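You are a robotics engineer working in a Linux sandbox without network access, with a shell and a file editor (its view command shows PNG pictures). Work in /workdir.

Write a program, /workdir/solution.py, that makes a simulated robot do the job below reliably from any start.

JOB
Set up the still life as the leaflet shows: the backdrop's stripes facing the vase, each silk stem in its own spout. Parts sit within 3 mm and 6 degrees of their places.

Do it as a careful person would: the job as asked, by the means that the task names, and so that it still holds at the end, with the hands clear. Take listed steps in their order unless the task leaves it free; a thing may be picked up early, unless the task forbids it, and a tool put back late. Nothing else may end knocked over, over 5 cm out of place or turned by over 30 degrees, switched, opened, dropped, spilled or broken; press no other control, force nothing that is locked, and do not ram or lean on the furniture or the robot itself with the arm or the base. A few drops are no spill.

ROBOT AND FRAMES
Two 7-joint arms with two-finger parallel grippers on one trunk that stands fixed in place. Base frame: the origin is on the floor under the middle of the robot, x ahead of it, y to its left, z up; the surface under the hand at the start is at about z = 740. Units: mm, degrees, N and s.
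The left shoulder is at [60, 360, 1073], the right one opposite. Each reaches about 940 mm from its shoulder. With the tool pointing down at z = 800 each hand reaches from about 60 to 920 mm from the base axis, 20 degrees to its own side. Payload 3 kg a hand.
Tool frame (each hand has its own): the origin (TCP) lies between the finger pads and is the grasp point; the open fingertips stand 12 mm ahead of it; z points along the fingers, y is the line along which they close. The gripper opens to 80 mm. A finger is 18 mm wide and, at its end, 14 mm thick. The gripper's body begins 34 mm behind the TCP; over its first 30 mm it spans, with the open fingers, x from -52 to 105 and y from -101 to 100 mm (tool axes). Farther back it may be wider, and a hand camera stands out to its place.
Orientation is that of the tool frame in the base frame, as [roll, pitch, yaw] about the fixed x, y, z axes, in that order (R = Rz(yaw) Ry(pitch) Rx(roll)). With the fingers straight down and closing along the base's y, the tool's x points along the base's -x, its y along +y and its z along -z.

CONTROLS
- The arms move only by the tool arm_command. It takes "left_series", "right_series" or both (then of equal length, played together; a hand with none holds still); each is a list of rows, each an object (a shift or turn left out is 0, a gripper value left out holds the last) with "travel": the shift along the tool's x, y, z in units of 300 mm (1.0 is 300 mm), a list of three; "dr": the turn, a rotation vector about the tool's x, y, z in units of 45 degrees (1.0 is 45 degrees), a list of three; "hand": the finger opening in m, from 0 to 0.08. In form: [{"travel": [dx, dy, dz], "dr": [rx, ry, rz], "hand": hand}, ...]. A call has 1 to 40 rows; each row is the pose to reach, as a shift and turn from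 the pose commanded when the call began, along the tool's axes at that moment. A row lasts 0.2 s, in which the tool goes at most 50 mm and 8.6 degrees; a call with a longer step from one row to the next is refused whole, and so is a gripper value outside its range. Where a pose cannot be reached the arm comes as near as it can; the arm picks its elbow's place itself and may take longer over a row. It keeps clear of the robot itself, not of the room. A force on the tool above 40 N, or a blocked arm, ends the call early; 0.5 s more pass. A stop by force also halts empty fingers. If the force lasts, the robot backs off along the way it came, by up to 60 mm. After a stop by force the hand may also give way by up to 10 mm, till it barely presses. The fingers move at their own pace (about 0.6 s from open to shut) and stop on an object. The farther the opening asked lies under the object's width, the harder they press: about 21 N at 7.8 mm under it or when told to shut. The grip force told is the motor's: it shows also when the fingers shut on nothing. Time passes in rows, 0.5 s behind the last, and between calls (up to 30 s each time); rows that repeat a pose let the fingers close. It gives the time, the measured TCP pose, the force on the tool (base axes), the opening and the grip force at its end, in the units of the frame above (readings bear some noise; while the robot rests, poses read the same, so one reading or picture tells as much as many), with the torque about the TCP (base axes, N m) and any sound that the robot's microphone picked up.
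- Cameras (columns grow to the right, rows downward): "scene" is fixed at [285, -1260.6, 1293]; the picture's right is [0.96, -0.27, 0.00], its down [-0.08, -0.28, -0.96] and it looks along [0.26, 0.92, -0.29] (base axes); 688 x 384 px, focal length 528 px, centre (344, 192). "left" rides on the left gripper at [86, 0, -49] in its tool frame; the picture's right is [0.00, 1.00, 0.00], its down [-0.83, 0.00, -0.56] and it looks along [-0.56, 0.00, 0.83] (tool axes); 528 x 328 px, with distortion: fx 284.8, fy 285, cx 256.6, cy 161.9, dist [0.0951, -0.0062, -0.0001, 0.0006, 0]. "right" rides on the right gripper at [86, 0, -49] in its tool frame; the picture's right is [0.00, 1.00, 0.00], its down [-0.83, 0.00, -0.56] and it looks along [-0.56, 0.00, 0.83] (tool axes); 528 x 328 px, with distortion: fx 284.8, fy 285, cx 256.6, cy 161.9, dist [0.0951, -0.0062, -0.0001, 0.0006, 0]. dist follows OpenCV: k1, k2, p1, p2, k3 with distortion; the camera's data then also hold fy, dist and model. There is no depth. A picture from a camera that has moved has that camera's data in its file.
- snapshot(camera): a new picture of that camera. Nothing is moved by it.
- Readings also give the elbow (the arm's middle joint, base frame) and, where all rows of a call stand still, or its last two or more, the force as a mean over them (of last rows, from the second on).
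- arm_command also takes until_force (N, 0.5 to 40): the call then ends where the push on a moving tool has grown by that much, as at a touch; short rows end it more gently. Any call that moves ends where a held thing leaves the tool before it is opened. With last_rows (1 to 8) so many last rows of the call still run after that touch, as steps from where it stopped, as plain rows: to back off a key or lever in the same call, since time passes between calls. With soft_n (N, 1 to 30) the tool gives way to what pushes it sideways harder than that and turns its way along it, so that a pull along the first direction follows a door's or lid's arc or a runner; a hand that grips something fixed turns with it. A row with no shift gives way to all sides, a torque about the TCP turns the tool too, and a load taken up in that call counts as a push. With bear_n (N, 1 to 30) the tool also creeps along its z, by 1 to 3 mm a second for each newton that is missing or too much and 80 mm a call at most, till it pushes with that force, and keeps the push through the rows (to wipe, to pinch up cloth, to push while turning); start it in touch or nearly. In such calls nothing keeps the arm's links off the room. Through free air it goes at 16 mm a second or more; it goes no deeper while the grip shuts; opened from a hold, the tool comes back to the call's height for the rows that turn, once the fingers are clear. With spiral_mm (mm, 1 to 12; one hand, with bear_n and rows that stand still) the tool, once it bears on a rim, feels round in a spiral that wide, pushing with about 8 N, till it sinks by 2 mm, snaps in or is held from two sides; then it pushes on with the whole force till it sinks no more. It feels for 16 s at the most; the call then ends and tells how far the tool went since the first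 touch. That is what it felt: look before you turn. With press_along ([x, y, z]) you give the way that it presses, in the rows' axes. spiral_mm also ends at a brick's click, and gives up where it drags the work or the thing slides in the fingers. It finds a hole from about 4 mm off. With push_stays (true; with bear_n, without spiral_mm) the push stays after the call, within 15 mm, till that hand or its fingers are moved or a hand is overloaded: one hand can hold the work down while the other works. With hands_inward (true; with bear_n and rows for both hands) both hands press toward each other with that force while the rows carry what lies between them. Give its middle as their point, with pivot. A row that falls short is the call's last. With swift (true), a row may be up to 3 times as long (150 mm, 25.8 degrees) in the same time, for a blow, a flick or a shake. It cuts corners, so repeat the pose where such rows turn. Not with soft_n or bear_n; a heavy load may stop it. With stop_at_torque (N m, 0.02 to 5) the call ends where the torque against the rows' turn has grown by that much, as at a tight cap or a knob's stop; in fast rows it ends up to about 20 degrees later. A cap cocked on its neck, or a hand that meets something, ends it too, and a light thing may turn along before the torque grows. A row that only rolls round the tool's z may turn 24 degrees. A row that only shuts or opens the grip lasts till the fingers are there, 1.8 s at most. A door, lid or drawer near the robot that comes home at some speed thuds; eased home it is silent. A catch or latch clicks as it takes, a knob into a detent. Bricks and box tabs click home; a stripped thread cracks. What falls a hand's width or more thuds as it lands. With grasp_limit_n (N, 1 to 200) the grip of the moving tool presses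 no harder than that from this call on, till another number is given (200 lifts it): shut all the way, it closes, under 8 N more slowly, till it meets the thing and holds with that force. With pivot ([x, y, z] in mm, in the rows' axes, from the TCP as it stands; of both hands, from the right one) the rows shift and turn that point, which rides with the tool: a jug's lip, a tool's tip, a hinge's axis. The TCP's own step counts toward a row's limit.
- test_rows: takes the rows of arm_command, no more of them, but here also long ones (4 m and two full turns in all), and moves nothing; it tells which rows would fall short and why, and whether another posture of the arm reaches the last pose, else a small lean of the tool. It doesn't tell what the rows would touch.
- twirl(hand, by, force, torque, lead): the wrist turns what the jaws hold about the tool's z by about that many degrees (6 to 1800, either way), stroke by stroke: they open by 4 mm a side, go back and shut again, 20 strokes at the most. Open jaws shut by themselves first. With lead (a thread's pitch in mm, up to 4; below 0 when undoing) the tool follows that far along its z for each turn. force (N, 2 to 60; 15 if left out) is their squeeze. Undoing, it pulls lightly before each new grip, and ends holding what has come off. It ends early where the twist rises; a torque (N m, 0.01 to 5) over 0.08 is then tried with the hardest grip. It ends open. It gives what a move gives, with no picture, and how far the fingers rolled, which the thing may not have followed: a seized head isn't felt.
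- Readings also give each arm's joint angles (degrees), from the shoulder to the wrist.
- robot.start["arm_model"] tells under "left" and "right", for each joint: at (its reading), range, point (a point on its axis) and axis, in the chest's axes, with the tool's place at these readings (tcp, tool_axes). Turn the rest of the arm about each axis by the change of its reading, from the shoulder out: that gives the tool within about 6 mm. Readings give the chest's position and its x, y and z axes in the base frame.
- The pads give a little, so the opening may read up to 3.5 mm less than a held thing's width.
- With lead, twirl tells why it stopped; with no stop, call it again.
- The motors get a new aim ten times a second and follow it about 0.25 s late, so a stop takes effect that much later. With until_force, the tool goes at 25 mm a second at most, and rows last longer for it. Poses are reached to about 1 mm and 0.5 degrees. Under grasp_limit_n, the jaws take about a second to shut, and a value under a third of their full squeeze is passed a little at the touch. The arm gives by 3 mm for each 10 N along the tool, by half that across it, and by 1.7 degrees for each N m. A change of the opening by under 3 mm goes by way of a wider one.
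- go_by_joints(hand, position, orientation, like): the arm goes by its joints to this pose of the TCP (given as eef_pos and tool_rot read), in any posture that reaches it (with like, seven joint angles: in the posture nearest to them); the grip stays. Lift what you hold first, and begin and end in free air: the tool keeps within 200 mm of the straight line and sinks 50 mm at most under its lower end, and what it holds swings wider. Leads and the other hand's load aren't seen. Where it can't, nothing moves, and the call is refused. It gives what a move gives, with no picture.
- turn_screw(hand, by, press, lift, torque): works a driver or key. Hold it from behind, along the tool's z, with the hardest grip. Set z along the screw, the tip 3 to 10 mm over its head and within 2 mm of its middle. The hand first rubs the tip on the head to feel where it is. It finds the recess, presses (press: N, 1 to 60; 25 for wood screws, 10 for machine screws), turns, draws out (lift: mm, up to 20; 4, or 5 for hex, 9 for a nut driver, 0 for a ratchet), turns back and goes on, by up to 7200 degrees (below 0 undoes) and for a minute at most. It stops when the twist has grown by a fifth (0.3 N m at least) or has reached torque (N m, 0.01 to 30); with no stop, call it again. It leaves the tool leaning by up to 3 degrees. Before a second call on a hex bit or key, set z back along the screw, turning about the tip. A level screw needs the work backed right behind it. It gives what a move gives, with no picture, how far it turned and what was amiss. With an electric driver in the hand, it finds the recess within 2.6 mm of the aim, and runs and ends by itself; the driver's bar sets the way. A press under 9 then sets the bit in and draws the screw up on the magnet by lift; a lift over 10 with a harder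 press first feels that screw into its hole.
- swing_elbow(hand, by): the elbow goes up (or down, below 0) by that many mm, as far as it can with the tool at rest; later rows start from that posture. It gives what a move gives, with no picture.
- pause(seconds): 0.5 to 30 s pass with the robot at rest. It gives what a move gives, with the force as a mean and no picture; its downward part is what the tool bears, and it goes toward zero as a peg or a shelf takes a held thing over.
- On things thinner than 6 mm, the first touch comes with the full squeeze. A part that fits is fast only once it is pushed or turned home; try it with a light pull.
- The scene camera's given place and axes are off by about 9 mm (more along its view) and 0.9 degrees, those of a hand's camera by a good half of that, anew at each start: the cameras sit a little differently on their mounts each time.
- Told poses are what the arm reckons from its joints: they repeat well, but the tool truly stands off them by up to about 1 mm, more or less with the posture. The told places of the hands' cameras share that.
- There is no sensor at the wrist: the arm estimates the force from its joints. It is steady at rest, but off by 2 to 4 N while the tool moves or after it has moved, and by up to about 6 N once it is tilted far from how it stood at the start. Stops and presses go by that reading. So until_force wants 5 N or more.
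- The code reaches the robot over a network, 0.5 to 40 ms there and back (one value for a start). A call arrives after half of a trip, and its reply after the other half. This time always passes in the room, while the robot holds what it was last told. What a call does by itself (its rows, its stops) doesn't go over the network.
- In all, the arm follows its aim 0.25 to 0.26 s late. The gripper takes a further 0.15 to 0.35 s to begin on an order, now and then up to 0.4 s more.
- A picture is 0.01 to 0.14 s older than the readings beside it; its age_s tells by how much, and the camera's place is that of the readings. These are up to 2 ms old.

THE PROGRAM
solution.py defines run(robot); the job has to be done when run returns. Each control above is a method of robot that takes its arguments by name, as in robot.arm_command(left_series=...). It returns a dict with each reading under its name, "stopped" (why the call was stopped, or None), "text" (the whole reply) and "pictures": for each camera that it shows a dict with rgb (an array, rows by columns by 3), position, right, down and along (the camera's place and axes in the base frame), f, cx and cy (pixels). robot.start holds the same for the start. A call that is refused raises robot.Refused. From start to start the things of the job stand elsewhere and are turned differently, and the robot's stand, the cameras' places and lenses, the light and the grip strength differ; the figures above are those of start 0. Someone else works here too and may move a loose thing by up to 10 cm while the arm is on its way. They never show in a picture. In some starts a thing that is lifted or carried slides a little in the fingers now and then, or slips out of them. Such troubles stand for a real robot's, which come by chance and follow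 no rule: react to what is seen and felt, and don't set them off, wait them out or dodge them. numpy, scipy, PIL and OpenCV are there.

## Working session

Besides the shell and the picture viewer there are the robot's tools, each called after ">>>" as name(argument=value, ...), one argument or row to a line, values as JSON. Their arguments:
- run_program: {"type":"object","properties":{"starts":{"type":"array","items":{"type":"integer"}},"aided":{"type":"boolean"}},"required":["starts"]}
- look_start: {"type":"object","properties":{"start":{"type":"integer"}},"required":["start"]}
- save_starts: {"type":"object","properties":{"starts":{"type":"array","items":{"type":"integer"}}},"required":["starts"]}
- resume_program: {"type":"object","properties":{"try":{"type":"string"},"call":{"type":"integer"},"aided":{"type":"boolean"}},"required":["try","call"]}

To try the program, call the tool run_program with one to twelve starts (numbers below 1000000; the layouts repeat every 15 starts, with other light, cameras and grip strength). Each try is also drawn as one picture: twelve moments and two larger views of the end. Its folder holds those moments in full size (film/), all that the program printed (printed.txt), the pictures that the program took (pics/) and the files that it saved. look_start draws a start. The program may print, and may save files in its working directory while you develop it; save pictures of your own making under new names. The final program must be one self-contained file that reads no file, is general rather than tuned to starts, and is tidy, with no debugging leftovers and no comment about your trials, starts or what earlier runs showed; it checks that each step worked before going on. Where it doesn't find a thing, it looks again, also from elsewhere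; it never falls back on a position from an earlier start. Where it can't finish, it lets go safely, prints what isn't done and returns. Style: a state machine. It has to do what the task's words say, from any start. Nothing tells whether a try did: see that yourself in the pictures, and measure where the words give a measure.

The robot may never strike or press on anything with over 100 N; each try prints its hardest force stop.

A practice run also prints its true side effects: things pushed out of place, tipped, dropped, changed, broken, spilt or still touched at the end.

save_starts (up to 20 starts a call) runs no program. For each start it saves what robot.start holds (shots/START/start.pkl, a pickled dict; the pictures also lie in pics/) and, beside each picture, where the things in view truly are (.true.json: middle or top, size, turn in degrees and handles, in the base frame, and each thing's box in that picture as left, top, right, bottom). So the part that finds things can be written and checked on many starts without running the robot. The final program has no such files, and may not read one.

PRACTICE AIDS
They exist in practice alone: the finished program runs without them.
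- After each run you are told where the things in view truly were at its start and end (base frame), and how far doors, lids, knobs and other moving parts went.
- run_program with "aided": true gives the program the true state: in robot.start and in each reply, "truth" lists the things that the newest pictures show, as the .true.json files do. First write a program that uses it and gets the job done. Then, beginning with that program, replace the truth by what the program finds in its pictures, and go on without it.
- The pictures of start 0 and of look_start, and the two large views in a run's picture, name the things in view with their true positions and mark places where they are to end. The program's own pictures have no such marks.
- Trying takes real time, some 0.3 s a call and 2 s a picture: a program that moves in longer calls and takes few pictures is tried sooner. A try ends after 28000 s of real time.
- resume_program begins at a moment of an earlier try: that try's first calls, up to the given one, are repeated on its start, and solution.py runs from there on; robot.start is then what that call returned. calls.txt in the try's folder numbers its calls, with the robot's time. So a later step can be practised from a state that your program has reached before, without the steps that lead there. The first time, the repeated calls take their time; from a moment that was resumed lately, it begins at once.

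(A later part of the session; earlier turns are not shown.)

```bash
cd /workdir/dev; ls; cat build.sh; wc -l src/*.py
```

```text
ba.py
base.py
build.sh
dv.py
ed.py
final_036.py
kin.py
layouts.pkl
leafdata.pkl
lg
lq
mont.py
ov.py
pl.py
src
src_old3
src_old4
src_old5
src_old6
src_old7
src_old8
src_old9
t1.py
t10.py
t11.py
t12.py
t13.py
t14.py
t15.py
t16.py
t2.py
t20.py
t21.py
t22.py
t23.py
t24.py
t25.py
t26.py
t27.py
t28.py
t29.py
t3.py
t30.py
t31.py
t32.py
t33.py
t34.py
t35.py
t36.py
t37.py
t38.py
t39.py
t4.py
t40.py
t41.py
t42.py
t43.py
t44.py
t5.py
t50.py
t51.py
t52.py
t53.py
t54.py
t55.py
t56.py
t57.py
t58.py
t59.py
t6.py
t60.py
t61.py
t62.py
t63.py
t64.py
t65.py
t66.py
t67.py
t68.py
t69.py
t7.py
t70.py
t71.py
t72.py
t73.py
t74.py
t75.py
t76.py
t77.py
t78.py
t79.py
t8.py
t9.py
vis.py
vv.py
x1.py
x10.py
x11.py
x12.py
x13.py
x2.py
x3.py
x4.py
x5.py
x6.py
x7.py
x8.py
x9.py
xbase.py
xlog.py
#!/bin/bash
# build.sh [extra file]: concatenates the sources into solution.py
cd /workdir/dev; if [ -n "$1" ]; then cat src/[a-y]_*.py "$@" > ../solution.py; else cat src/*.py > ../solution.py; fi; python3 -m py_compile ../solution.py; wc -l ../solution.py
   109 src/a_head.py
   433 src/b_arm.py
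   321 src/c_view.py
   350 src/d_parts.py
   189 src/e_find.py
   257 src/f_bench.py
   230 src/g_plan.py
   452 src/h_job.py
  2341 total
```

```bash
cd /workdir/dev; cat src/d_parts.py
```

```text
# ---------------------------------------------------------------- the parts

# The stage's frame: the middle of its top, x toward the slot, y to the left, z up.
STAGE_HEIGHT = 768.0
BOARD_LEVEL, TABLE_LEVEL, RAIL_TOP = -16.0, -28.0, 22.0
STEM_RADIUS, SPOUT_DEPTH = 2.2, 29.0
RING = pose((-22, 0, 0))
SLOT = pose((58, 0, 0))
HOLDER = pose((-50, 335.5, BOARD_LEVEL), turn(Z, 90) @ turn(Y, 2))
RACK_HOLES = np.array([(x, 225, -12) for x in (70, 10, -50, -110, -170)], float)
BOARD = ((-220, -380, -30), (120, 380, BOARD_LEVEL))
PLINTH = ((-75, -140, -20), (75, 140, 0))
ON_TABLE = [BOARD, PLINTH, ((50, -136, 0), (67, 136, RAIL_TOP)), ((-46, -40, 0), (2, 40, 5)),
            ((-200, 200, -20), (100, 250, 24)), ((-188, 326, -20), (88, 346, 8))]
ROOM = [((-262, -502, -100), (450, 1600, TABLE_LEVEL)), ((-390, 503, -100), (450, 1600, TABLE_LEVEL)),
        ((-120, 700, -30), (450, 1600, 70)), ((200, 750, -30), (450, 1600, 260)), ((445, -2000, -800), (900, 2000, 1500))]
LEAFLET_LEAN = pose(R=turn(Y, 36))
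ROBOT_BASE = block(np.eye(4), (-400, -560, 0), (240, 560, 745))
HALF_TURN = pose(R=turn(Z, 180))
ROLLS = [pose(R=turn(Z, roll)) for roll in range(0, 360, 6)]

# The lid's frame: the middle of its plug's underside, y along the row. A spout's: its mouth, z outward.
SPOUTS = {name: pose((0, side * y, z), turn(X, -side * lean)) for name, side, y, z, lean in (
    ("rose", 1, 0, 46.1, 0), ("daisy", 1, 23.5, 44.8, 18), ("poppy", -1, 23.5, 44.8, 18),
    ("sprig", -1, 44.2, 40.8, 36), ("fern", 1, 44.2, 40.8, 36))}


def stage_shape():
    lines = []
    for side, k in itertools.product((1, -1), range(-5, 6)):
        t = np.arange(-20, 20) * 0.17 + 0.08
        p = np.c_[45.8 + 45.5 * t, 9.9 + 44.95 * (k + side * t), 0 * t]
        plain = (abs(p[:, 0] + 14) < 56) & (abs(p[:, 1]) < 135) & (norm((p - RING[:3, 3]) / [36, 54, 1]) > 1)
        lines += [p[i:i + 2] for i in np.nonzero(plain[1:] & plain[:-1])[0]]
    return Shape([corners((-75, -140, BOARD_LEVEL), (75, 140, 0)), corners((50, -135.5, 0), (66.3, 135.5, RAIL_TOP))],
                 "white", [(curve(*lines), "dark", 1, Z),
                           (curve(line((58, -125, 21), (58, 125, 21), 6)), "dark", 4, Z),
                           (curve(loop(apply(RING, oval(24.5, 40.6, 2.6, 48)))), "dark", 6, Z)], step=6)


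STAGE = stage_shape()
LEAFLET = Shape([apply(LEAFLET_LEAN, corners((0, -210, 0), (0.5, 210, 328)))], "white", step=8)


class Grip:
    """A family of holds, each a tool pose in a part's frame with a cost, less those that come too near some blocks.

    The fingers come and go at opening; they are told squeeze, press with force at most, and have to read within width.
    """

    def __init__(self, holds, opening, width, squeeze=0, force=FULL_FORCE, blocks=None, hand=None):
        self.opening, self.width, self.squeeze, self.force = opening, width, squeeze, force
        self.holds, self.costs = (np.array(x, float) for x in zip(*holds))
        if blocks:
            room = Space(blocks).hand_room(self.holds, hand_balls(opening) if hand is None else hand)
            self.holds, self.costs = self.holds[room > 1.5], (self.costs + 2 * np.maximum(0, 6 - room))[room > 1.5]


class Part:
    """A loose part, all in its own frame.

    shape, probes: its looks. boxes: its bulk, as (low, high, rounding). twins: turns that leave it alike.
    grips: the first takes it to its seat; the others serve only to put it aside.
    base, seat: what it belongs on, and where. entry: the poses that lead into the seat, with at most push newtons;
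    it counts as entered within slack of the last. nudges: the shifts to try where it catches on the way.
    easing: the steps by which the fingers let go. tolerance: the distance and angle within which it is left in its seat;
    drift: how many times as much it may show later on.
    foot: the points to be watched meanwhile, best from this distance and elevation. rest: how it is laid down.
    has_play: it can be set straight in its seat. sunk_shape: its looks with the lower end in a hole, if they differ.
    """

    twins, rest, peek, push, slack = [np.eye(4), HALF_TURN], pose(1.5 * Z), np.zeros(3), 7, 2.5
    sunk_shape, ends, has_play, is_leaf = None, None, False, False
    hover, tolerance, drift, easing = 25, (2.5, 3.5), 1.4, (3.2,)
    nudges = [0.9 * way for way in (X, -X, Y, -Y)]

    def __init__(self, height):
        self.middle = height / 2 * Z
        self.balls = np.concatenate([balls(lattice(low, high, max(1.2 * r, 4 if low[:2] == high[:2] else 18)), r)
                                     for low, high, r in self.boxes])

    def blocks(self, T=np.eye(4)):
        return [block(T, *box) for box in self.boxes]

    def balls_at(self, T):
        return np.c_[apply(T, self.balls[:, :3]), self.balls[:, 3]]

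    def sharpened(self, T, views, loose, sunk):
        """A pose that fits the whole shape, made more exact by the clearest edges."""
        return T

    def gripped(self, T):
        """The pose that the closing fingers give it."""
        return T

    def believed(self, seen, reckoned):
        """Where it is in the hand, from what the pictures show and what the hold lets one expect."""
        return seen

    def resting(self, T):
        """The pose in which to let go of it, once it is pushed home at T."""
        return T

    def settled(self, T):
        """How it comes to lie when it is let go at T over the board."""
        return T

    def misfit(self, T, seat):
        """How far and by how many degrees it is off a seat."""
        return min((gap(T @ twin, seat) for twin in self.twins), key=lambda off: off[1])


class Backdrop(Part):
    """Its frame: the middle of its lower edge, with the stripes facing -x.

    It enters the slot corner first. The slot has play, so it has to be left balanced on its edge.
    """

    base, seat, twins, rest, peek = "stage", SLOT, [np.eye(4)], None, -65 * X
    boxes, hover, easing, has_play = [((0, -128, 2), (0, 128, 248), 2)], 40, (3.2, 6.5), True
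    foot, watching, tolerance, drift = lattice((-4, -125, 30), (-4, 125, 130), 125), (300, 25, 60), (1.15, 2.0), 1.9
    nudges = [by * X for by in (-0.8, 0.8, -1.6, 1.6)] + [1.5 * Y, -1.5 * Y]
    entry = [pose((back, 130 - inward, height), turn(X, -tilt)) @ pose(-130 * Y) for back, inward, height, tilt in (
        (0, 3, 29, 2), (0, 3, 15, 2), (0, -0.7, 15, 2), (0, -0.7, 14, 0), (0, 0, 8, 0), (0, 0, -1.5, 0))]

    def __init__(self):
        self.shape, self.sunk_shape = self.face(0), self.face(RAIL_TOP + 2)
        self.ends = [(lattice((-2, -124, low), (-2, 124, low + 2), 62), "daisy", weight)
                     for low, weight in ((1, 1), (-3, -1), (247, 1), (251, -1))]
        self.probes = [(lattice((-2, -124, 50), (-2, 124, 236), 62), "daisy", 1.6),
                       (lattice((-2, -93, 50), (-2, 93, 236), 62), "daisy", -1)]
        super().__init__(250)
        ways = [*itertools.product((0, 30, 60, 90), (0, 15, 25, 35), (0,)), (110, 35, 50), (110, 50, 50)]
        holds = [(pose((0, y, z), turn(X, -lean) @ axes(-Z, side * Y)), 0.4 * y + 1.5 * (z - 228) + 0.3 * lean + extra)
                 for (y, lean, extra), z, side in itertools.product(ways, (228, 234), (1, -1))]
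        self.grips = [Grip(holds, 44, (1.2, 4.5), blocks=self.blocks(pose(2 * Z)), hand=PALM)]

    @staticmethod
    def face(low):
        """The edges of the card and of its stripes, from this height on."""
        rim = [(-1.5, -130, low), (-1.5, -130, 250), (-1.5, 130, 250), (-1.5, 130, low)] + [(-1.5, -130, 0)] * (low == 0)
        edges = [line(a, b, 8) for a, b in zip(rim, rim[1:])]
        for y, side in itertools.product((-92.7, -30.9, 30.9, 92.7), (1, -1)):
            edges.append(line((-1.5, y + 10.7 * side, low + 4), (-1.5, y + 10.7 * side, 246), 12)[::side])
        return Shape([], "", [(curve(*edges), "yellow", 0, -X)])

    def gripped(self, T):
        """Where it leans in a slot, they set it upright."""
        return pose(T[:3, 3], axes(Z, T[:3, 0])) if angle(T[:3, 2], Z) < 5 else T

    def believed(self, seen, reckoned):
        """Across the card, the fingers tell as much as the pictures."""
        return seen @ pose(0.6 * apply(inv(seen) @ reckoned, 228 * Z) * X)

    def misfit(self, T, seat):
        """The slot holds its foot, so its top tells best whether it is balanced; if it is not, it sags on."""
        off = inv(seat) @ T
        return max(norm(off[:3, 3] * [0.4, 0.5, 1]), 0.6 * abs(apply(off, 250 * Z)[0])), gap(T, seat)[1]


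class Vase(Part):
    """Its frame: the middle of its foot, y along its length. The fingers hold it from inside."""

    base, seat, entry, push = "stage", RING, [pose(11 * Z), pose(1.2 * Z)], 6
    nudges = [1.6 * way for way in (Y, -Y, X, -X)]
    grips = [Grip([(pose(84 * Z, TOOL_DOWN), 0)], 12, (36, 44.2), squeeze=45)]
    foot, watching = lattice((-15, -35, 15), (-15, 35, 70), 35), (260, 25, 80)
    boxes = [((0, -18, 18), (0, 18, 24), 18), ((0, -28, 40), (0, 28, 60), 27.5), ((-12, -35, 78), (12, 35, 78), 10)]

    def __init__(self):
        rings = [oval(b, a, z) for z, a, b in ((0, 36, 18.5), (4, 36, 18.5), (10, 40.2, 20.2), (20, 47.2, 23.5),
                                               (30, 52.5, 26), (42, 55, 27.5), (55, 53.8, 26.8), (68, 50.6, 25),
                                               (78, 45.3, 22.2), (88, 45.1, 22))]
        self.mouth = Shape([], "", [(curve(loop(oval(17.9, 41.1, 88, 96))), "dark", 0, Z)])
        self.shape = Shape([np.r_[a, b] for a, b in zip(rings, rings[1:])], "blue", self.mouth.marks, step=3)
        self.probes = [(np.r_[oval(18, 44, 40, 10), oval(14, 36, 78, 8)], "glaze", 2), (oval(42, 70, 45, 16), "glaze", -1)]
        super().__init__(88)

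    def sharpened(self, T, views, loose, sunk):
        if angle(T[:3, 2], Z) > 5:
            return T
        upright = pose(apply(T, 88 * Z) - 88 * Z, axes(Z, T[:3, 0]))
        return fit(self.mouth, upright, views, (loose, loose, loose / 3, 0, 0, loose), (4, 3, 2, 2))[0]

    def believed(self, seen, reckoned):
        """The fingers centre it more exactly than its glossy outline shows."""
        off = seen[:3, 3] - reckoned[:3, 3]
        return seen if norm(off[:2]) > 4 or angle(seen[:3, 2], reckoned[:3, 2]) > 4 else shifted(reckoned, off[2] * Z)


class Lid(Part):
    """It is held by an outer spout, with the hand's body turned away from the backdrop."""

    base, seat, entry, push = "vase", pose(80.5 * Z), [pose(13 * Z), pose(0.7 * Z)], 6
    foot, watching = lattice((-18, -35, -5), (-18, 35, 35), 35), (220, 15, 80)
    boxes = [((-14, -37, 7), (14, 37, 7), 7), ((0, -26, 20), (0, 26, 30), 6.5), ((0, -42, 36), (0, 42, 39), 7)]

    def __init__(self):
        tubes = [apply(S, np.r_[oval(6.6, 6.6, 0, 16), oval(6.6, 6.6, -35, 16)]) for S in SPOUTS.values()]
        bores = [(curve(loop(apply(S, oval(3, 3, -1.6, 10)))), "dark", 0, S[:3, 2]) for S in SPOUTS.values()]
        self.shape = Shape([np.r_[oval(23.4, 46.5, 7.3), oval(23.4, 46.5, 13.4)]] + tubes, "white", bores, step=2.5)
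        inside, outside = np.r_[oval(15, 36, 13, 10), [apply(S, -8 * Z) for S in SPOUTS.values()]], oval(42, 66, 8, 16)
        self.probes = [(points, colour, sign * weight) for points, sign in ((inside, 1), (outside, -1))
                       for colour, weight in (("china", 0.8), ("pale", 1), ("white", 2))]
        super().__init__(46)
        others = [block(S, -30 * Z, -6.5 * Z, 6.5) for name, S in SPOUTS.items() if name != "fern"] + self.blocks()[:1]
        spare = [(SPOUTS["fern"] @ self.spout_hold(roll, lean), 15 + 0.2 * abs(lean))
                 for roll in range(-60, 61, 15) for lean in range(-80, 81, 20)]
        spare = Grip(spare, 20, (9, 17), blocks=others)
        middle = [(SPOUTS["rose"] @ self.spout_hold(0, lean), 10 + 0.3 * abs(lean)) for lean in range(-40, 41, 20)]
        self.grips = [Grip(self.both_ways([(SPOUTS["fern"] @ self.spout_hold(-45, 30), 0)]), 21, (9, 17)),
                      Grip(self.both_ways([*zip(spare.holds, spare.costs), *middle]), 20, (9, 17))]

    @staticmethod
    def spout_hold(roll, lean):
        R = turn(Z, roll) @ axes(-Z, Y) @ turn(Y, lean)
        return pose(-R @ (-1.5, 0, 1), R)

    @staticmethod
    def both_ways(holds):
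        mirror = np.diag([1.0, -1, 1, 1])
        return [(g @ half, cost) for hold, cost in holds for g in (hold, mirror @ hold @ mirror) for half in Part.twins]


class Stem(Part):
    """A silk stem. Its frame: its tip, z toward its head."""

    base, entry, rest = "lid", [pose((SPOUT_DEPTH + 5) * Z), pose(0.5 * Z)], pose(4 * Z, turn(Y, 81))
    easing, has_play, slack, drift = (), True, 5, 1.25
    foot, watching, tolerance = line((SPOUT_DEPTH - 6) * Z, (SPOUT_DEPTH + 40) * Z, 10), (200, 10, 80), (3.5, 5.2)

    def __init__(self, name, bare, length, head, probes, blades=()):
        self.bare, self.length, self.is_leaf = bare, length, bool(blades)
        self.seat = SPOUTS[name] @ pose(-SPOUT_DEPTH * Z)
        self.shape = Rod(0, bare, True, not blades, blades)
        self.boxes = [((0, 0, 2), (0, 0, bare), STEM_RADIUS), *head]
        self.probes = [(line(4 * Z, (bare - 4) * Z, 5), "stalk", 1), (line(-6 * Z, -14 * Z, 4), "stalk", -0.3), *probes]
        self.ends = [(line(Z, 5 * Z, 1), "stalk", 1), (line(-Z, -5 * Z, 1), "stalk", -1)]
        if not blades:
            self.ends += [(bare * Z - 1.2 * points, colour, weight) for points, colour, weight in self.ends]
        super().__init__(length)
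        self.sunk_shape = Rod(SPOUT_DEPTH + 2, bare, False, not blades, blades)

    @staticmethod
    def holds(heights, rolls, leans, depths, turns=(0,)):
        """Holds from the side, with the stem so deep between the fingertips. Unturned, the camera is toward its tip."""
        for height, roll, lean, depth, turned in itertools.product(heights, rolls, leans, depths, turns):
            R = turn(Z, roll) @ axes(X, -Z) @ turn(Y, lean) @ turn(Z, turned)
            yield pose(height * Z - (12 - depth) * R[:, 2], R), 0.35 * (11 - depth) ** 2

    def stalk_grip(self, holds):
        return Grip(holds, 11, (1.8, 6.5), blocks=self.blocks()[1:])


class Flower(Stem):
    """Where its stalk cannot be reached, it is lifted by the head, gently, since a hard squeeze would eject it."""

    twins = ROLLS

    def __init__(self, name, bare, length, head, probes):
        super().__init__(name, bare, length, [((0, 0, bare + 4), (0, 0, bare + 8), 4.5), head], probes)
        low = self.holds((51, 58, 65, 72), (0,), (0, 10, 20), (3, 4.5, 7, 10))
        anywhere = self.holds(range(bare - 5, 12, -6), (0,), range(-36, 37, 12), (3, 5, 9), (0, 180))
        across_head = self.holds([head[0][2]], (0,), range(-36, 37, 12), (7,), range(0, 360, 20))
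        along_head = self.holds([head[0][2] + 1], (0, 2, 4), (-8, 0, 8), (-6, -4, -2, 1), (80, 90, 100, 260, 270, 280))
        along_head = [shifted(g, side * Y) for (g, _), side in itertools.product(along_head, (-10, -5, 0, 5, 10))]
        self.grips = [
            self.stalk_grip([(g, cost + 0.3 * (g[2, 3] - 50) + 25 * abs(g[2, 2] + 0.2)) for g, cost in low]),
            self.stalk_grip([(g, cost + 0.1 * abs(g[2, 3] - 0.6 * bare) + 15 * abs(g[2, 2])) for g, cost in anywhere]),
            Grip([(g, 80 + 40 * abs(g[2, 1])) for g, _ in across_head], 60, (20, 54), force=6, blocks=self.blocks()[:2]),
            Grip([(g, 80 + 40 * abs(g[2, 0]) + 4 * norm(g[:2, 3] * [1, 0.7])) for g in along_head], 52, (3, 42), force=5,
                 blocks=self.blocks())]

    def misfit(self, T, seat):
        return norm(T[:3, 3] - seat[:3, 3]), angle(T[:3, 2], seat[:3, 2])


def leaflet(foot, across, tip, width, bow=0.0):
    """A lens from a height on the stem to a point beside it, bowed so far toward -x."""
    foot, tip = foot * Z, across * Y + tip * Z
    side = width * unit(np.cross(X, tip - foot))
    profile = zip((0, 0.1, 0.25, 0.42, 0.6, 0.8, 1), (0, 0.24, 0.72, 1, 0.95, 0.57, 0), (0.57, 0.7, 0.87, 1, 1, 0.92, 0.74))
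    return np.array([foot + along * (tip - foot) + wide * way - bent * bow * X
                     for along, wide, bent in profile for way in (side, -side, 0.8 * X, -0.8 * X)])


class Leaf(Stem):
    """Its leaflets spread along y, in pairs and with one at the top."""

    def __init__(self, name, bare, pairs, top, bow, boxes, inside):
        pairs, length = [(foot, side * across, tip, width) for foot, across, tip, width in pairs for side in (1, -1)], top[2]
        stalk = np.concatenate([oval(STEM_RADIUS, STEM_RADIUS, z, 8) for z in (bare - 1, top[0])])
        blades = [leaflet(*blade) for blade in (*pairs, top)] + [stalk]
        self.bowed = Shape([leaflet(*blade, bow) for blade in pairs] + [leaflet(*top, bow / 2)], "green", step=3)
        outside = [(13, bare - 20), (13, bare - 10), (12, length + 6), (30, bare + 30)]
        inside, outside = (np.array([(0, side * y, z) for y, z in half for side in (1, -1)]) for half in (inside, outside))
        super().__init__(name, bare, length, [((0, -y, low), (0, y, high), 2.5) for y, low, high in boxes],
                         [(inside, name, 1), (outside, name, -0.7)], blades)
        rolls = [side * roll for side in (1, -1) for roll in range(35, 71, 5)]
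        standing = self.holds((55, 60, 64), rolls, (10, 17, 24), (9,), (180,))
        lying = [(g, cost + 25) for g, cost in self.holds((54, 60, 66), range(-30, 31, 15), (0, 12, 24), (2, 3, 5, 9))]
        self.grips = [self.stalk_grip([*standing, *lying]),
                      self.stalk_grip(self.holds(range(20, 70, 12), range(-75, 90, 15), (-24, 0, 24), (2, 4, 9), (0, 180)))]

    def sharpened(self, T, views, loose, sunk):
        """The stalk alone tells best where it is, and the leaflets, whichever way they are bowed, how it is rolled."""
        if sunk:
            fits = [fit(self.bowed, T @ twin, views, (2, 2, 2, 1, 1, 8)) for twin in self.twins]
            across = max(fits, key=lambda found: found[1])[0][:3, 0]
            T = pose(T[:3, 3], axes(T[:3, 2], across * np.sign(across @ T[:3, 0])))
        T = fit(Rod(sunk * (SPOUT_DEPTH + 2), self.bare, not sunk), T, views, (1, 1, 1.5, 1, 1, 0), (3, 2, 2))[0]
        lies_flat = abs(T[2, 0]) > 0.96
        return pose(T[:3, 3], axes(T[:3, 2], np.sign(T[2, 0]) * Z)) if lies_flat else T

    def believed(self, seen, reckoned):
        """The fingers keep its roll better than the pictures show it."""
        return pose(seen[:3, 3], axes(seen[:3, 2], reckoned[:3, 0]))

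    def settled(self, T):
        return pose(T[:3, 3] - 1.8 * Z, axes(T[:3, 2] * [1, 1, 0], Z)) if abs(T[2, 2]) < 0.3 else T

    def resting(self, T):
        """Sagging as far as the spout lets it, so that it does not roll along a finger."""
        pivot = apply(T, SPOUT_DEPTH / 2 * Z)
        return pose(pivot, turn(unit(np.cross(Z, T[:3, 2])), 3)) @ pose(-pivot) @ T


def bloom(name, bare):
    points = np.r_[line((bare + 12) * Z, (bare + 30) * Z, 5), oval(11, 11, bare + 24, 6)]
    return Flower(name, bare, bare + 35, ((-5.5, -5.5, bare + 22), (5.5, 5.5, bare + 22), 14), [(points, name, 1)])


# In the leaflet's order.
PARTS = {
    "backdrop": Backdrop(),
    "vase": Vase(),
    "lid": Lid(),
    "rose": bloom("rose", 100),
    "daisy": Flower("daisy", 130, 148, ((-14, -14, 143), (14, 14, 143), 6.5),
                    [(line(133 * Z, 141 * Z, 2), "daisy", 1), (line(136 * Z, 150 * Z, 4), "stalk", -0.3)]),
    "poppy": bloom("poppy", 120),
    "sprig": Leaf("sprig", 80, [(foot, 21.9, foot + 24.7, 8) for foot in (79.8, 102.3, 124.9)], (123, 0, 155.6, 8), 2.2,
                  [(21, 83, 152)], [(12, 92), (12, 115), (12, 138), (3, 145)]),
    "fern": Leaf("fern", 82, [(82 + 58.6 * t, 23.6 - 20.1 * t + 3.7 * t * t, 94 + 59.8 * t - 4.5 * t * t, 3.4)
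                              for t in np.linspace(0, 1, 9)], (140.7, 0, 159, 3), 0.4,
                 [(20, 86, 108), (12, 108, 132), (5, 132, 155)], [(7, 87), (13, 90), (9, 102), (7, 118), (3, 138)]),
}
STEMS = list(SPOUTS)
```

```bash
cd /workdir/dev; cat src/h_job.py
```

```text
# ---------------------------------------------------------------- the job

class Job(Planner):
    """The state machine. Each state is a method that does one step, checks it and returns the next state."""

    MOST_MOVES, MOST_SEARCHES, MOST_ENTRIES, MOST_TROUBLES = 20, 9, 3, 40
    # From what misfit on a part is reported: a solid one, and a stem with the play of its spout.
    ROUGH = ((3, 6), (5, 10))

    def __init__(self, robot):
        super().__init__(robot)
        self.robot = robot
        self.calibrated, self.reviewed, self.in_doubt, self.amiss = [], False, False, None
        self.move, self.holding, self.way_back = None, False, []
        self.views, self.hints = [], []
        self.moves = self.searches = self.troubles = self.entries = 0

    def run(self):
        state = self.survey
        while state:
            try:
                state = state()
            except (Trouble, self.robot.Refused) as why:
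                print(f"{state.__name__}: {why}")
                self.troubles += 1
                state = self.recover if self.troubles < self.MOST_TROUBLES else self.finish

    # ------------------------------------------------ finding and choosing

    def survey(self):
        if self.stage is None:
            self.find_stage()
        for arm in self.arms.values():
            if arm.name not in self.calibrated:
                self.views += self.calibrate(arm)
                self.calibrated.append(arm.name)
        return self.search

    def search(self):
        """Looks for the parts whose places are unknown: where there is a hint of one, else all over the table."""
        missing = [name for name in PARTS if name not in self.places]
        self.searches += 1
        if self.hints:
            spot = self.hints.pop(0)
            self.views += self.look_round(self.nearest_arm(spot), spot[None], 300, count=3)
            self.identify(missing, self.views)
        else:
            self.searching = True
            views = self.overview(20 * (self.searches > 1))
            self.views = self.views[-20:] + views
            self.identify(missing, self.views)
            if any(name not in self.places for name in STEMS):
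                self.hints = green_spots(views, self.stage, self.places)
        return self.choose

    def choose(self):
        """Takes the leaflet's next step, or what has to be done to make way for it."""
        missing = [name for name in PARTS if name not in self.places]
        if missing and self.searches < self.MOST_SEARCHES:
            return self.search
        self.searching, self.views, self.hints, self.move = False, [], [], None
        name = next((name for name in PARTS if not self.is_seated(name)), None)
        self.moves += 1
        if name in missing or self.moves > self.MOST_MOVES or name is None and self.reviewed:
            return self.finish
        if name is None or self.in_doubt:
            return self.review
        self.move = self.next_move(name)
        return self.inspect_part if self.move else self.reconsider

    def reconsider(self):
        """There seems to be no way to take the next part, so it is measured anew, from other sides."""
        name = next(name for name in PARTS if not self.is_seated(name))
        print(f"no way is found to take the {name}")
        self.eyes, self.shunned = [], self.shunned + self.eyes
        self.leeway[name] *= 1.3 if (self.misfit(name) < 6 * np.array(PARTS[name].tolerance)).all() else 1
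        return self.choose if self.inspect(name, self.nearest_arm(self.places[name][:3, 3])) else self.lose(name)

    def inspect_part(self):
        """Measures the part from close by and plans again for the place found."""
        name, arm = self.move.name, self.move.arm
        self.views = self.inspect(name, arm)
        if not self.views:
            return self.lose(name)
        if self.is_seated(name) and name != self.amiss:
            return self.choose
        move = self.plan(name, self.move.to_seat, [arm], self.move.spots)
        if move is None or self.move.to_seat and any(self.plan(other, False) for other in self.in_the_way(name)):
            return self.choose
        self.move = move
        return self.fetch

    def lose(self, name, hint=None):
        """Forgets where a part is, and begins to search round that place, keeping clear of it and of its seat."""
        print(f"the {name} is not where it should be")
        for arm in self.arms.values():
            self.park(arm)
        T = self.places.pop(name, None)
        spot = hint if T is None else apply(T, PARTS[name].middle)
        self.suspected = [b for place in (T, self.seat_of(name)) if place is not None for b in PARTS[name].blocks(place)]
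        self.move, self.amiss, self.views, self.searches, self.searching = None, None, [], 0, True
        self.hints = [np.r_[spot[:2], STAGE_HEIGHT + 10]]
        self.in_doubt |= name == "lid" and self.is_seated("vase")
        return self.search

    # ------------------------------------------------ taking and carrying

    def fetch(self):
        """Brings the hand before the part and has a last look at it."""
        move, arm = self.move, self.move.arm
        self.park(self.other(arm))
        arm.grip(move.grip.opening, move.grip.force)
        self.travel(arm, move.posture, move.pick_path(move.start)[0])
        view, shape = self.clear_of_stems([self.look(arm)], move.name)[0], self.shape_of(move.name)
        told = view.T
        seen = refit(move.part, move.start, self.views + [view], 1.5, shape)
        met = [] if seen is None else edges_met(shape or move.part.shape, seen, view)
        if sum(met) < 5 + 0.25 * len(met):
            return self.lose(move.name)
        seen = told @ inv(view.T) @ seen
        if isinstance(move.part, Leaf):
            seen = min((seen @ twin for twin in move.part.twins), key=lambda T: gap(T, move.start)[1])
        move.start = self.places[move.name] = seen
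        return self.grasp

    def travel(self, arm, posture, T):
        """Goes to a pose; a load stays low and over the board."""
        bounds = apply(self.stage, [(-150, -330, 0), (120, 330, 230)]) if self.holding else None
        route = arm.route(posture, self.space(arm), bounds)
        if route is None:
            raise Trouble(f"the {arm.name} arm finds no free way")
        arm.travel(route, T)

    def grasp(self):
        move, arm, grip = self.move, self.move.arm, self.move.grip
        at = move.pick_path(move.start)[2]
        self.tried[move.name].append(at)
        self.reviewed = False
        shifts = np.linspace(-2, 2, 9)
        outside = self.space(without=move.name).hand_room([at @ pose(s * Y) for s in shifts], finger_balls(grip.opening))
        aside = pose(shifts[np.argmax(np.minimum(outside, 3.3 - abs(shifts)) - 0.1 * abs(shifts))] * Y)
        _, ready, at, lifted = (T @ aside for T in move.pick_path(move.start))
        self.way_back = [ready]
        arm.slide(ready, ready @ pose(15 * Z), speed=80, hold=2)
        if arm.slide(arm.aiming_at(at), speed=25, hold=2, until_force=7):
            if gap(arm.T, at)[0] > 3:
                raise Trouble(f"the hand meets something on its way to the {move.name}")
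            arm.slide(arm.T @ pose(-0.8 * Z), speed=10)
        if not grip.width[0] < arm.grip(grip.squeeze) < grip.width[1]:
            raise Trouble(f"the fingers read {arm.opening} mm on the {move.name}")
        move.hold = inv(move.part.gripped(self.places.pop(move.name))) @ arm.T @ inv(aside)
        self.holding, self.entries = True, 0
        arm.load = move.part.balls_at(inv(move.hold))
        move.taken_at, move.reckoned, self.way_back = at, move.hold, [lifted]
        if move.to_seat and move.part.has_play:
            seat = self.nearest_seat(move.held)
            if gap(seat, move.held)[0] < 6 and self.has_room(seat):
                move.goal = seat
                return self.leave
        self.carry_along(lifted, speed=50)
        move.lifted_posture, self.way_back = arm.q, []
        return self.examine

    def still_held(self):
        return self.move.grip.width[0] < self.move.arm.opening < self.move.grip.width[1]

    def check_grip(self):
        if not self.still_held():
            raise Trouble(f"the {self.move.name} has slipped out")

    def carry_along(self, *poses, **options):
        stopped = self.move.arm.slide(*poses, **options)
        if stopped or not self.still_held():
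            raise Trouble(f"the {self.move.name} does not come along: {stopped}")

    def examine(self):
        """Short of its seat, the hand's own camera looks whether a flower has turned or slid in the fingers."""
        move, arm, part = self.move, self.move.arm, self.move.part
        self.park(self.other(arm))
        if not (move.to_seat and isinstance(part, Flower) and self.aim_at_goal(move)):
            return self.carry
        arrival = move.place_path(move.goal)[0]
        for short in (arrival @ pose(-back * Z) for back in (130, 100, 70)):
            postures = arm.trace(move.posture, [arrival, short])
            if postures is not None and arm.room(postures[-1:], self.space(arm), arm.hand)[0] > 10:
                self.travel(arm, postures[-1], short)
                break
        view = self.look(arm)
        self.check_grip()
        found = []
        for by in (0, 15):
            T = refit(part, arm.T @ pose(R=turn(Y, by)) @ inv(move.hold), [view])
            met = [] if T is None else edges_met(part.shape, T, view)
            found.append((np.mean(met) - by / 100 if sum(met) > 17 else 0, T))
        share, T = max(found, key=lambda option: option[0])
        if share > 0.45:
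            move.hold = inv(T) @ arm.T
            arm.load = part.balls_at(inv(move.hold))
        else:
            print(f"the {move.name} has turned in the fingers")
            move.to_seat, move.lift = False, 130 * Z
            arm.load = np.concatenate([part.balls_at(pose(R=turn(Y, by)) @ inv(move.hold)) for by in (0, 25, 50, 75)])
        return self.carry

    def carry(self):
        move, arm = self.move, self.move.arm
        self.park(self.other(arm))
        move.to_seat = move.to_seat and self.aim_at_goal(move)
        if not move.to_seat and not self.aim_at_goal(move):
            move.goal, move.posture = move.taken_at @ inv(move.hold), move.lifted_posture
        self.travel(arm, move.posture, move.place_path(move.goal)[0])
        self.check_grip()
        return self.align if move.to_seat else self.lay_down

    def lay_down(self):
        move, arm = self.move, self.move.arm
        arrival, over, at, _ = move.place_path(move.goal)
        self.way_back = [arrival]
        if arm.slide(over, at, speed=25, hold=2, until_force=6):
            arm.slide(shifted(arm.T, 0.7 * Z), speed=10)
        return self.leave_aside

    def leave_aside(self):
        name, arm = self.move.name, self.move.arm
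        self.release()
        self.places[name] = PARTS[name].settled(self.places[name])
        return self.choose if self.inspect(name, arm) else self.lose(name)

    def release(self):
        move, arm = self.move, self.move.arm
        self.places[move.name], self.holding, arm.load = move.held, False, NOTHING
        self.way_back = [arm.T @ pose(-50 * Z)]
        for opening in arm.opening + np.sign(move.grip.opening - arm.opening) * np.array(move.part.easing):
            arm.grip(opening)
        arm.grip(move.grip.opening)
        if arm.slide(*self.way_back, speed=50):
            raise Trouble(f"the hand does not come clear of the {move.name}")
        self.way_back = []

    # ------------------------------------------------ seating

    def agree(self, name, views, loose=0.0):
        """Corrects the views so that all show the stage, or for a stem the lid, at one place; returns those that do."""
        base, shape, T = ("lid", PARTS["lid"].shape, self.base_of(name)) if name in STEMS else ("stage", STAGE, self.stage)
        loose, views = loose * (name in STEMS), self.clear_of_stems(views, name)
        close = [view for view in views if norm(view.eye - T[:3, 3]) < 110]
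        if close:
            fit(shape, T, close, np.zeros(6), (24, 16, 10), wobble=1.5)
        T, _ = fit(shape, T, views, (loose, loose, 0, 0, 0, loose), wobble=1.2)
        met = [edges_met(shape, T, view) for view in views]
        views = [view for view, m in zip(views, met) if m.sum() > (min(max(5, 0.4 * len(m)), 35) if view in close else 35)]
        if not views:
            raise Trouble(f"the {base} is not to be seen at its place")
        if loose:
            self.places[base] = T
        return views

    def measure_hold(self, views):
        move = self.move
        T = refit(move.part, move.held, views, 3, wobble=0)
        if T is None or len(views) < 2:
            raise Trouble(f"the {move.name} is not to be made out in the hand")
        T = min((T @ twin for twin in move.part.twins), key=lambda T: gap(T, move.held)[1])
        move.hold = inv(move.part.believed(T, move.arm.T @ inv(move.reckoned))) @ move.arm.T
        move.arm.load = move.part.balls_at(inv(move.hold))
        move.goal = self.nearest_seat(move.goal)

    def nearest_seat(self, T):
        seats = self.goals(self.move.name, True)[0]
        if not len(seats):
            raise Trouble(f"the {self.move.part.base} has left its place")
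        return min(seats, key=lambda seat: gap(seat, T)[1])

    def has_room(self, T):
        """Whether the hand fits in with the part at T."""
        return np.isfinite(crowding(self.space(), (T @ self.move.hold)[None], self.move.grip)[0])

    def align(self):
        """The other hand's camera watches from two sides while the part is brought in line over its seat."""
        move, arm, watcher = self.move, self.move.arm, self.other(self.move.arm)
        path = move.place_path(move.goal)
        postures = arm.trace(arm.q, [arm.T, *path])
        sweep = np.concatenate([arm.body(q) for q in ([arm.q] if postures is None else postures)])
        arm.settle()
        first = self.watch_seat(watcher, move.name, move.goal, Space(self.solids(), sweep))
        own = self.look(arm)
        first = self.agree(move.name, first + [own], 1.0)
        if len(first) < 2:
            first = self.clear_of_stems([own], move.name) + first
        self.measure_hold(first)
        first_tool = arm.T
        if not self.has_room(move.goal):
            move.to_seat = False
            return self.carry
        self.way_back = [path[0]]
        for _ in range(4):
            self.carry_along(arm.aiming_at(move.place_path(move.goal)[1]), speed=20, hold=3, until_force=7)
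            carried = [view.carried(arm.T @ inv(first_tool)) for view in first]
            self.measure_hold(self.agree(move.name, [self.look(watcher), self.look(arm)]) + carried[:1])
            distance, turned = gap(move.held, move.goal @ move.part.entry[0])
            if distance < 1.6 and turned < 1.5:
                return self.insert
        raise Trouble(f"the {move.name} does not come in line")

    def insert(self):
        """Leads the part in step by step; where it catches, it is drawn back and tried a little to the side."""
        move, arm, part = self.move, self.move.arm, self.move.part
        self.way_back, caught = [move.goal @ part.entry[0] @ move.hold] + self.way_back, False
        for start, end in zip(part.entry, part.entry[1:]):
            goal = move.goal
            for nudge in [None, *part.nudges]:
                move.goal = goal if nudge is None else goal @ pose(nudge)
                before, after = (arm.aiming_at(move.goal @ step @ move.hold) for step in (start, end))
                if nudge is not None:
                    self.carry_along(before, speed=15, hold=2)
                stopped = arm.slide(before, after, speed=9, hold=2, until_force=part.push)
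                self.check_grip()
                if not stopped or end is part.entry[-1] and gap(arm.T, after)[0] < part.slack:
                    break
                caught = True
            else:
                raise Trouble(f"the {move.name} does not go in")
        move.goal = move.held
        return self.confirm if caught and move.name in STEMS else self.leave

    def confirm(self):
        """A stem that has caught on the rim may have gone beside its spout, so it is looked at before it is let go."""
        move = self.move
        views = self.agree(move.name, self.watch_seat(self.other(move.arm), move.name, move.goal))
        T = refit(move.part, move.held, views, 3, move.part.sunk_shape, wobble=0)
        if T is None or norm(apply(inv(T) @ self.nearest_seat(T), SPOUT_DEPTH * Z)[:2]) > 4:
            raise Trouble(f"the {move.name} is not to be seen in its spout")
        return self.leave

    def leave(self):
        """Brings the part, which is in its seat, to the pose in which it will stay, and lets go."""
        move, arm = self.move, self.move.arm
        arm.slide(arm.aiming_at(move.part.resting(move.goal) @ move.hold), speed=12, hold=2, until_force=move.part.push)
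        self.release()
        return self.check

    def verify(self, name, views):
        """Measures a part in its seat, with more pictures while there is doubt; tells whether it is to be seen there."""
        part, seen = PARTS[name], False
        for arm in [None, *self.arms.values()]:
            if arm:
                self.park(self.other(arm))
                views = views + self.watch_seat(arm, name, self.places[name])
            T = refit(part, self.places[name], self.agree(name, views), 2, part.sunk_shape, 0.7 * part.is_leaf)
            if T is not None:
                self.places[name], seen = T, True
                if self.is_seated(name):
                    break
        self.amiss = None if self.is_seated(name) else name
        return seen

    def check(self):
        """Looks whether the part has stayed in its seat."""
        move = self.move
        views = [self.look(move.arm)]
        self.park(move.arm)
        if not self.verify(move.name, views + self.watch_seat(self.other(move.arm), move.name, move.goal)):
            return self.lose(move.name)
        if not self.is_seated(move.name):
            self.leeway[move.name] *= 1.12 if move.name in STEMS else 1.06
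        elif move.part.is_leaf and move.start[2, 2] < 0.6:
            return self.retake
        else:
            self.moves = self.searches = 0
            self.eyes, self.shunned = [], []
            self.leeway[move.name] = max(1.1 * self.leeway[move.name], move.part.drift)
        return self.choose

    def retake(self):
        """A leaf that was picked up lying has rolled in the fingers, so it is set straight in its spout."""
        self.amiss, self.move = self.move.name, self.plan(self.move.name, True)
        return self.inspect_part if self.move else self.choose

    def review(self):
        """A look at the whole from either side; what has left its seat is taken up again."""
        self.in_doubt, views = False, []
        for arm in self.arms.values():
            self.park(self.other(arm))
            views += self.watch(arm, apply(self.stage, lattice((-22, -70, 70), (-22, 70, 210), 70)), 270, 15, 70)
        for name in itertools.takewhile(self.is_seated, PARTS):
            if name == "vase" and self.is_seated("lid"):
                continue
            if not self.verify(name, views):
                return self.lose(name)
            if not self.is_seated(name):
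                return self.choose
        self.reviewed = True
        return self.choose

    # ------------------------------------------------ when something has gone wrong, and the end

    def recover(self):
        """Draws back, and goes on from what the fingers and the pictures tell."""
        if len(self.calibrated) < 2:
            return self.survey
        move, way_back, self.way_back = self.move, self.way_back, []
        self.eyes, self.shunned = [], self.shunned + self.eyes
        if move is None:
            return self.choose
        arm = move.arm
        arm.wait(1.5)
        lost = self.holding and not self.still_held()
        if lost:
            self.holding, arm.load = False, NOTHING
        if way_back and not self.holding:
            arm.grip(move.grip.opening)
        if way_back:
            arm.slide(*way_back, speed=30)
        if lost:
            return self.lose(move.name, apply(move.held, move.part.middle))
        if self.holding:
            self.entries += 1
            if move.to_seat and self.entries >= self.MOST_ENTRIES:
                self.failures[move.name, arm.name] += 1
                move.to_seat, self.in_doubt = False, True
            return self.examine if self.entries < 8 else self.finish
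        return self.choose

    def let_go(self):
        """Lowers the part till it rests on something, and leaves it there."""
        arm = self.move.arm
        for _ in range(4):
            if arm.slide(shifted(arm.aim, -100 * Z), speed=25, until_force=6):
                break
        self.release()

    def finish(self):
        for arm in self.arms.values():
            try:
                if self.holding:
                    self.let_go()
                self.park(arm)
            except (Trouble, self.robot.Refused) as why:
                print(why)
        undone = [name for name in PARTS if self.stage is None or not self.is_seated(name)]
        rough = [name for name in PARTS if name not in undone and (self.misfit(name) > self.ROUGH[name in STEMS]).any()]
        for words, names in (("Not in place: ", undone), ("Only roughly in place: ", rough)):
            if names:
                print(words + ", ".join(names))
        if not undone + rough:
            print("The still life is set up.")


def run(robot):
    Job(robot).run()
```

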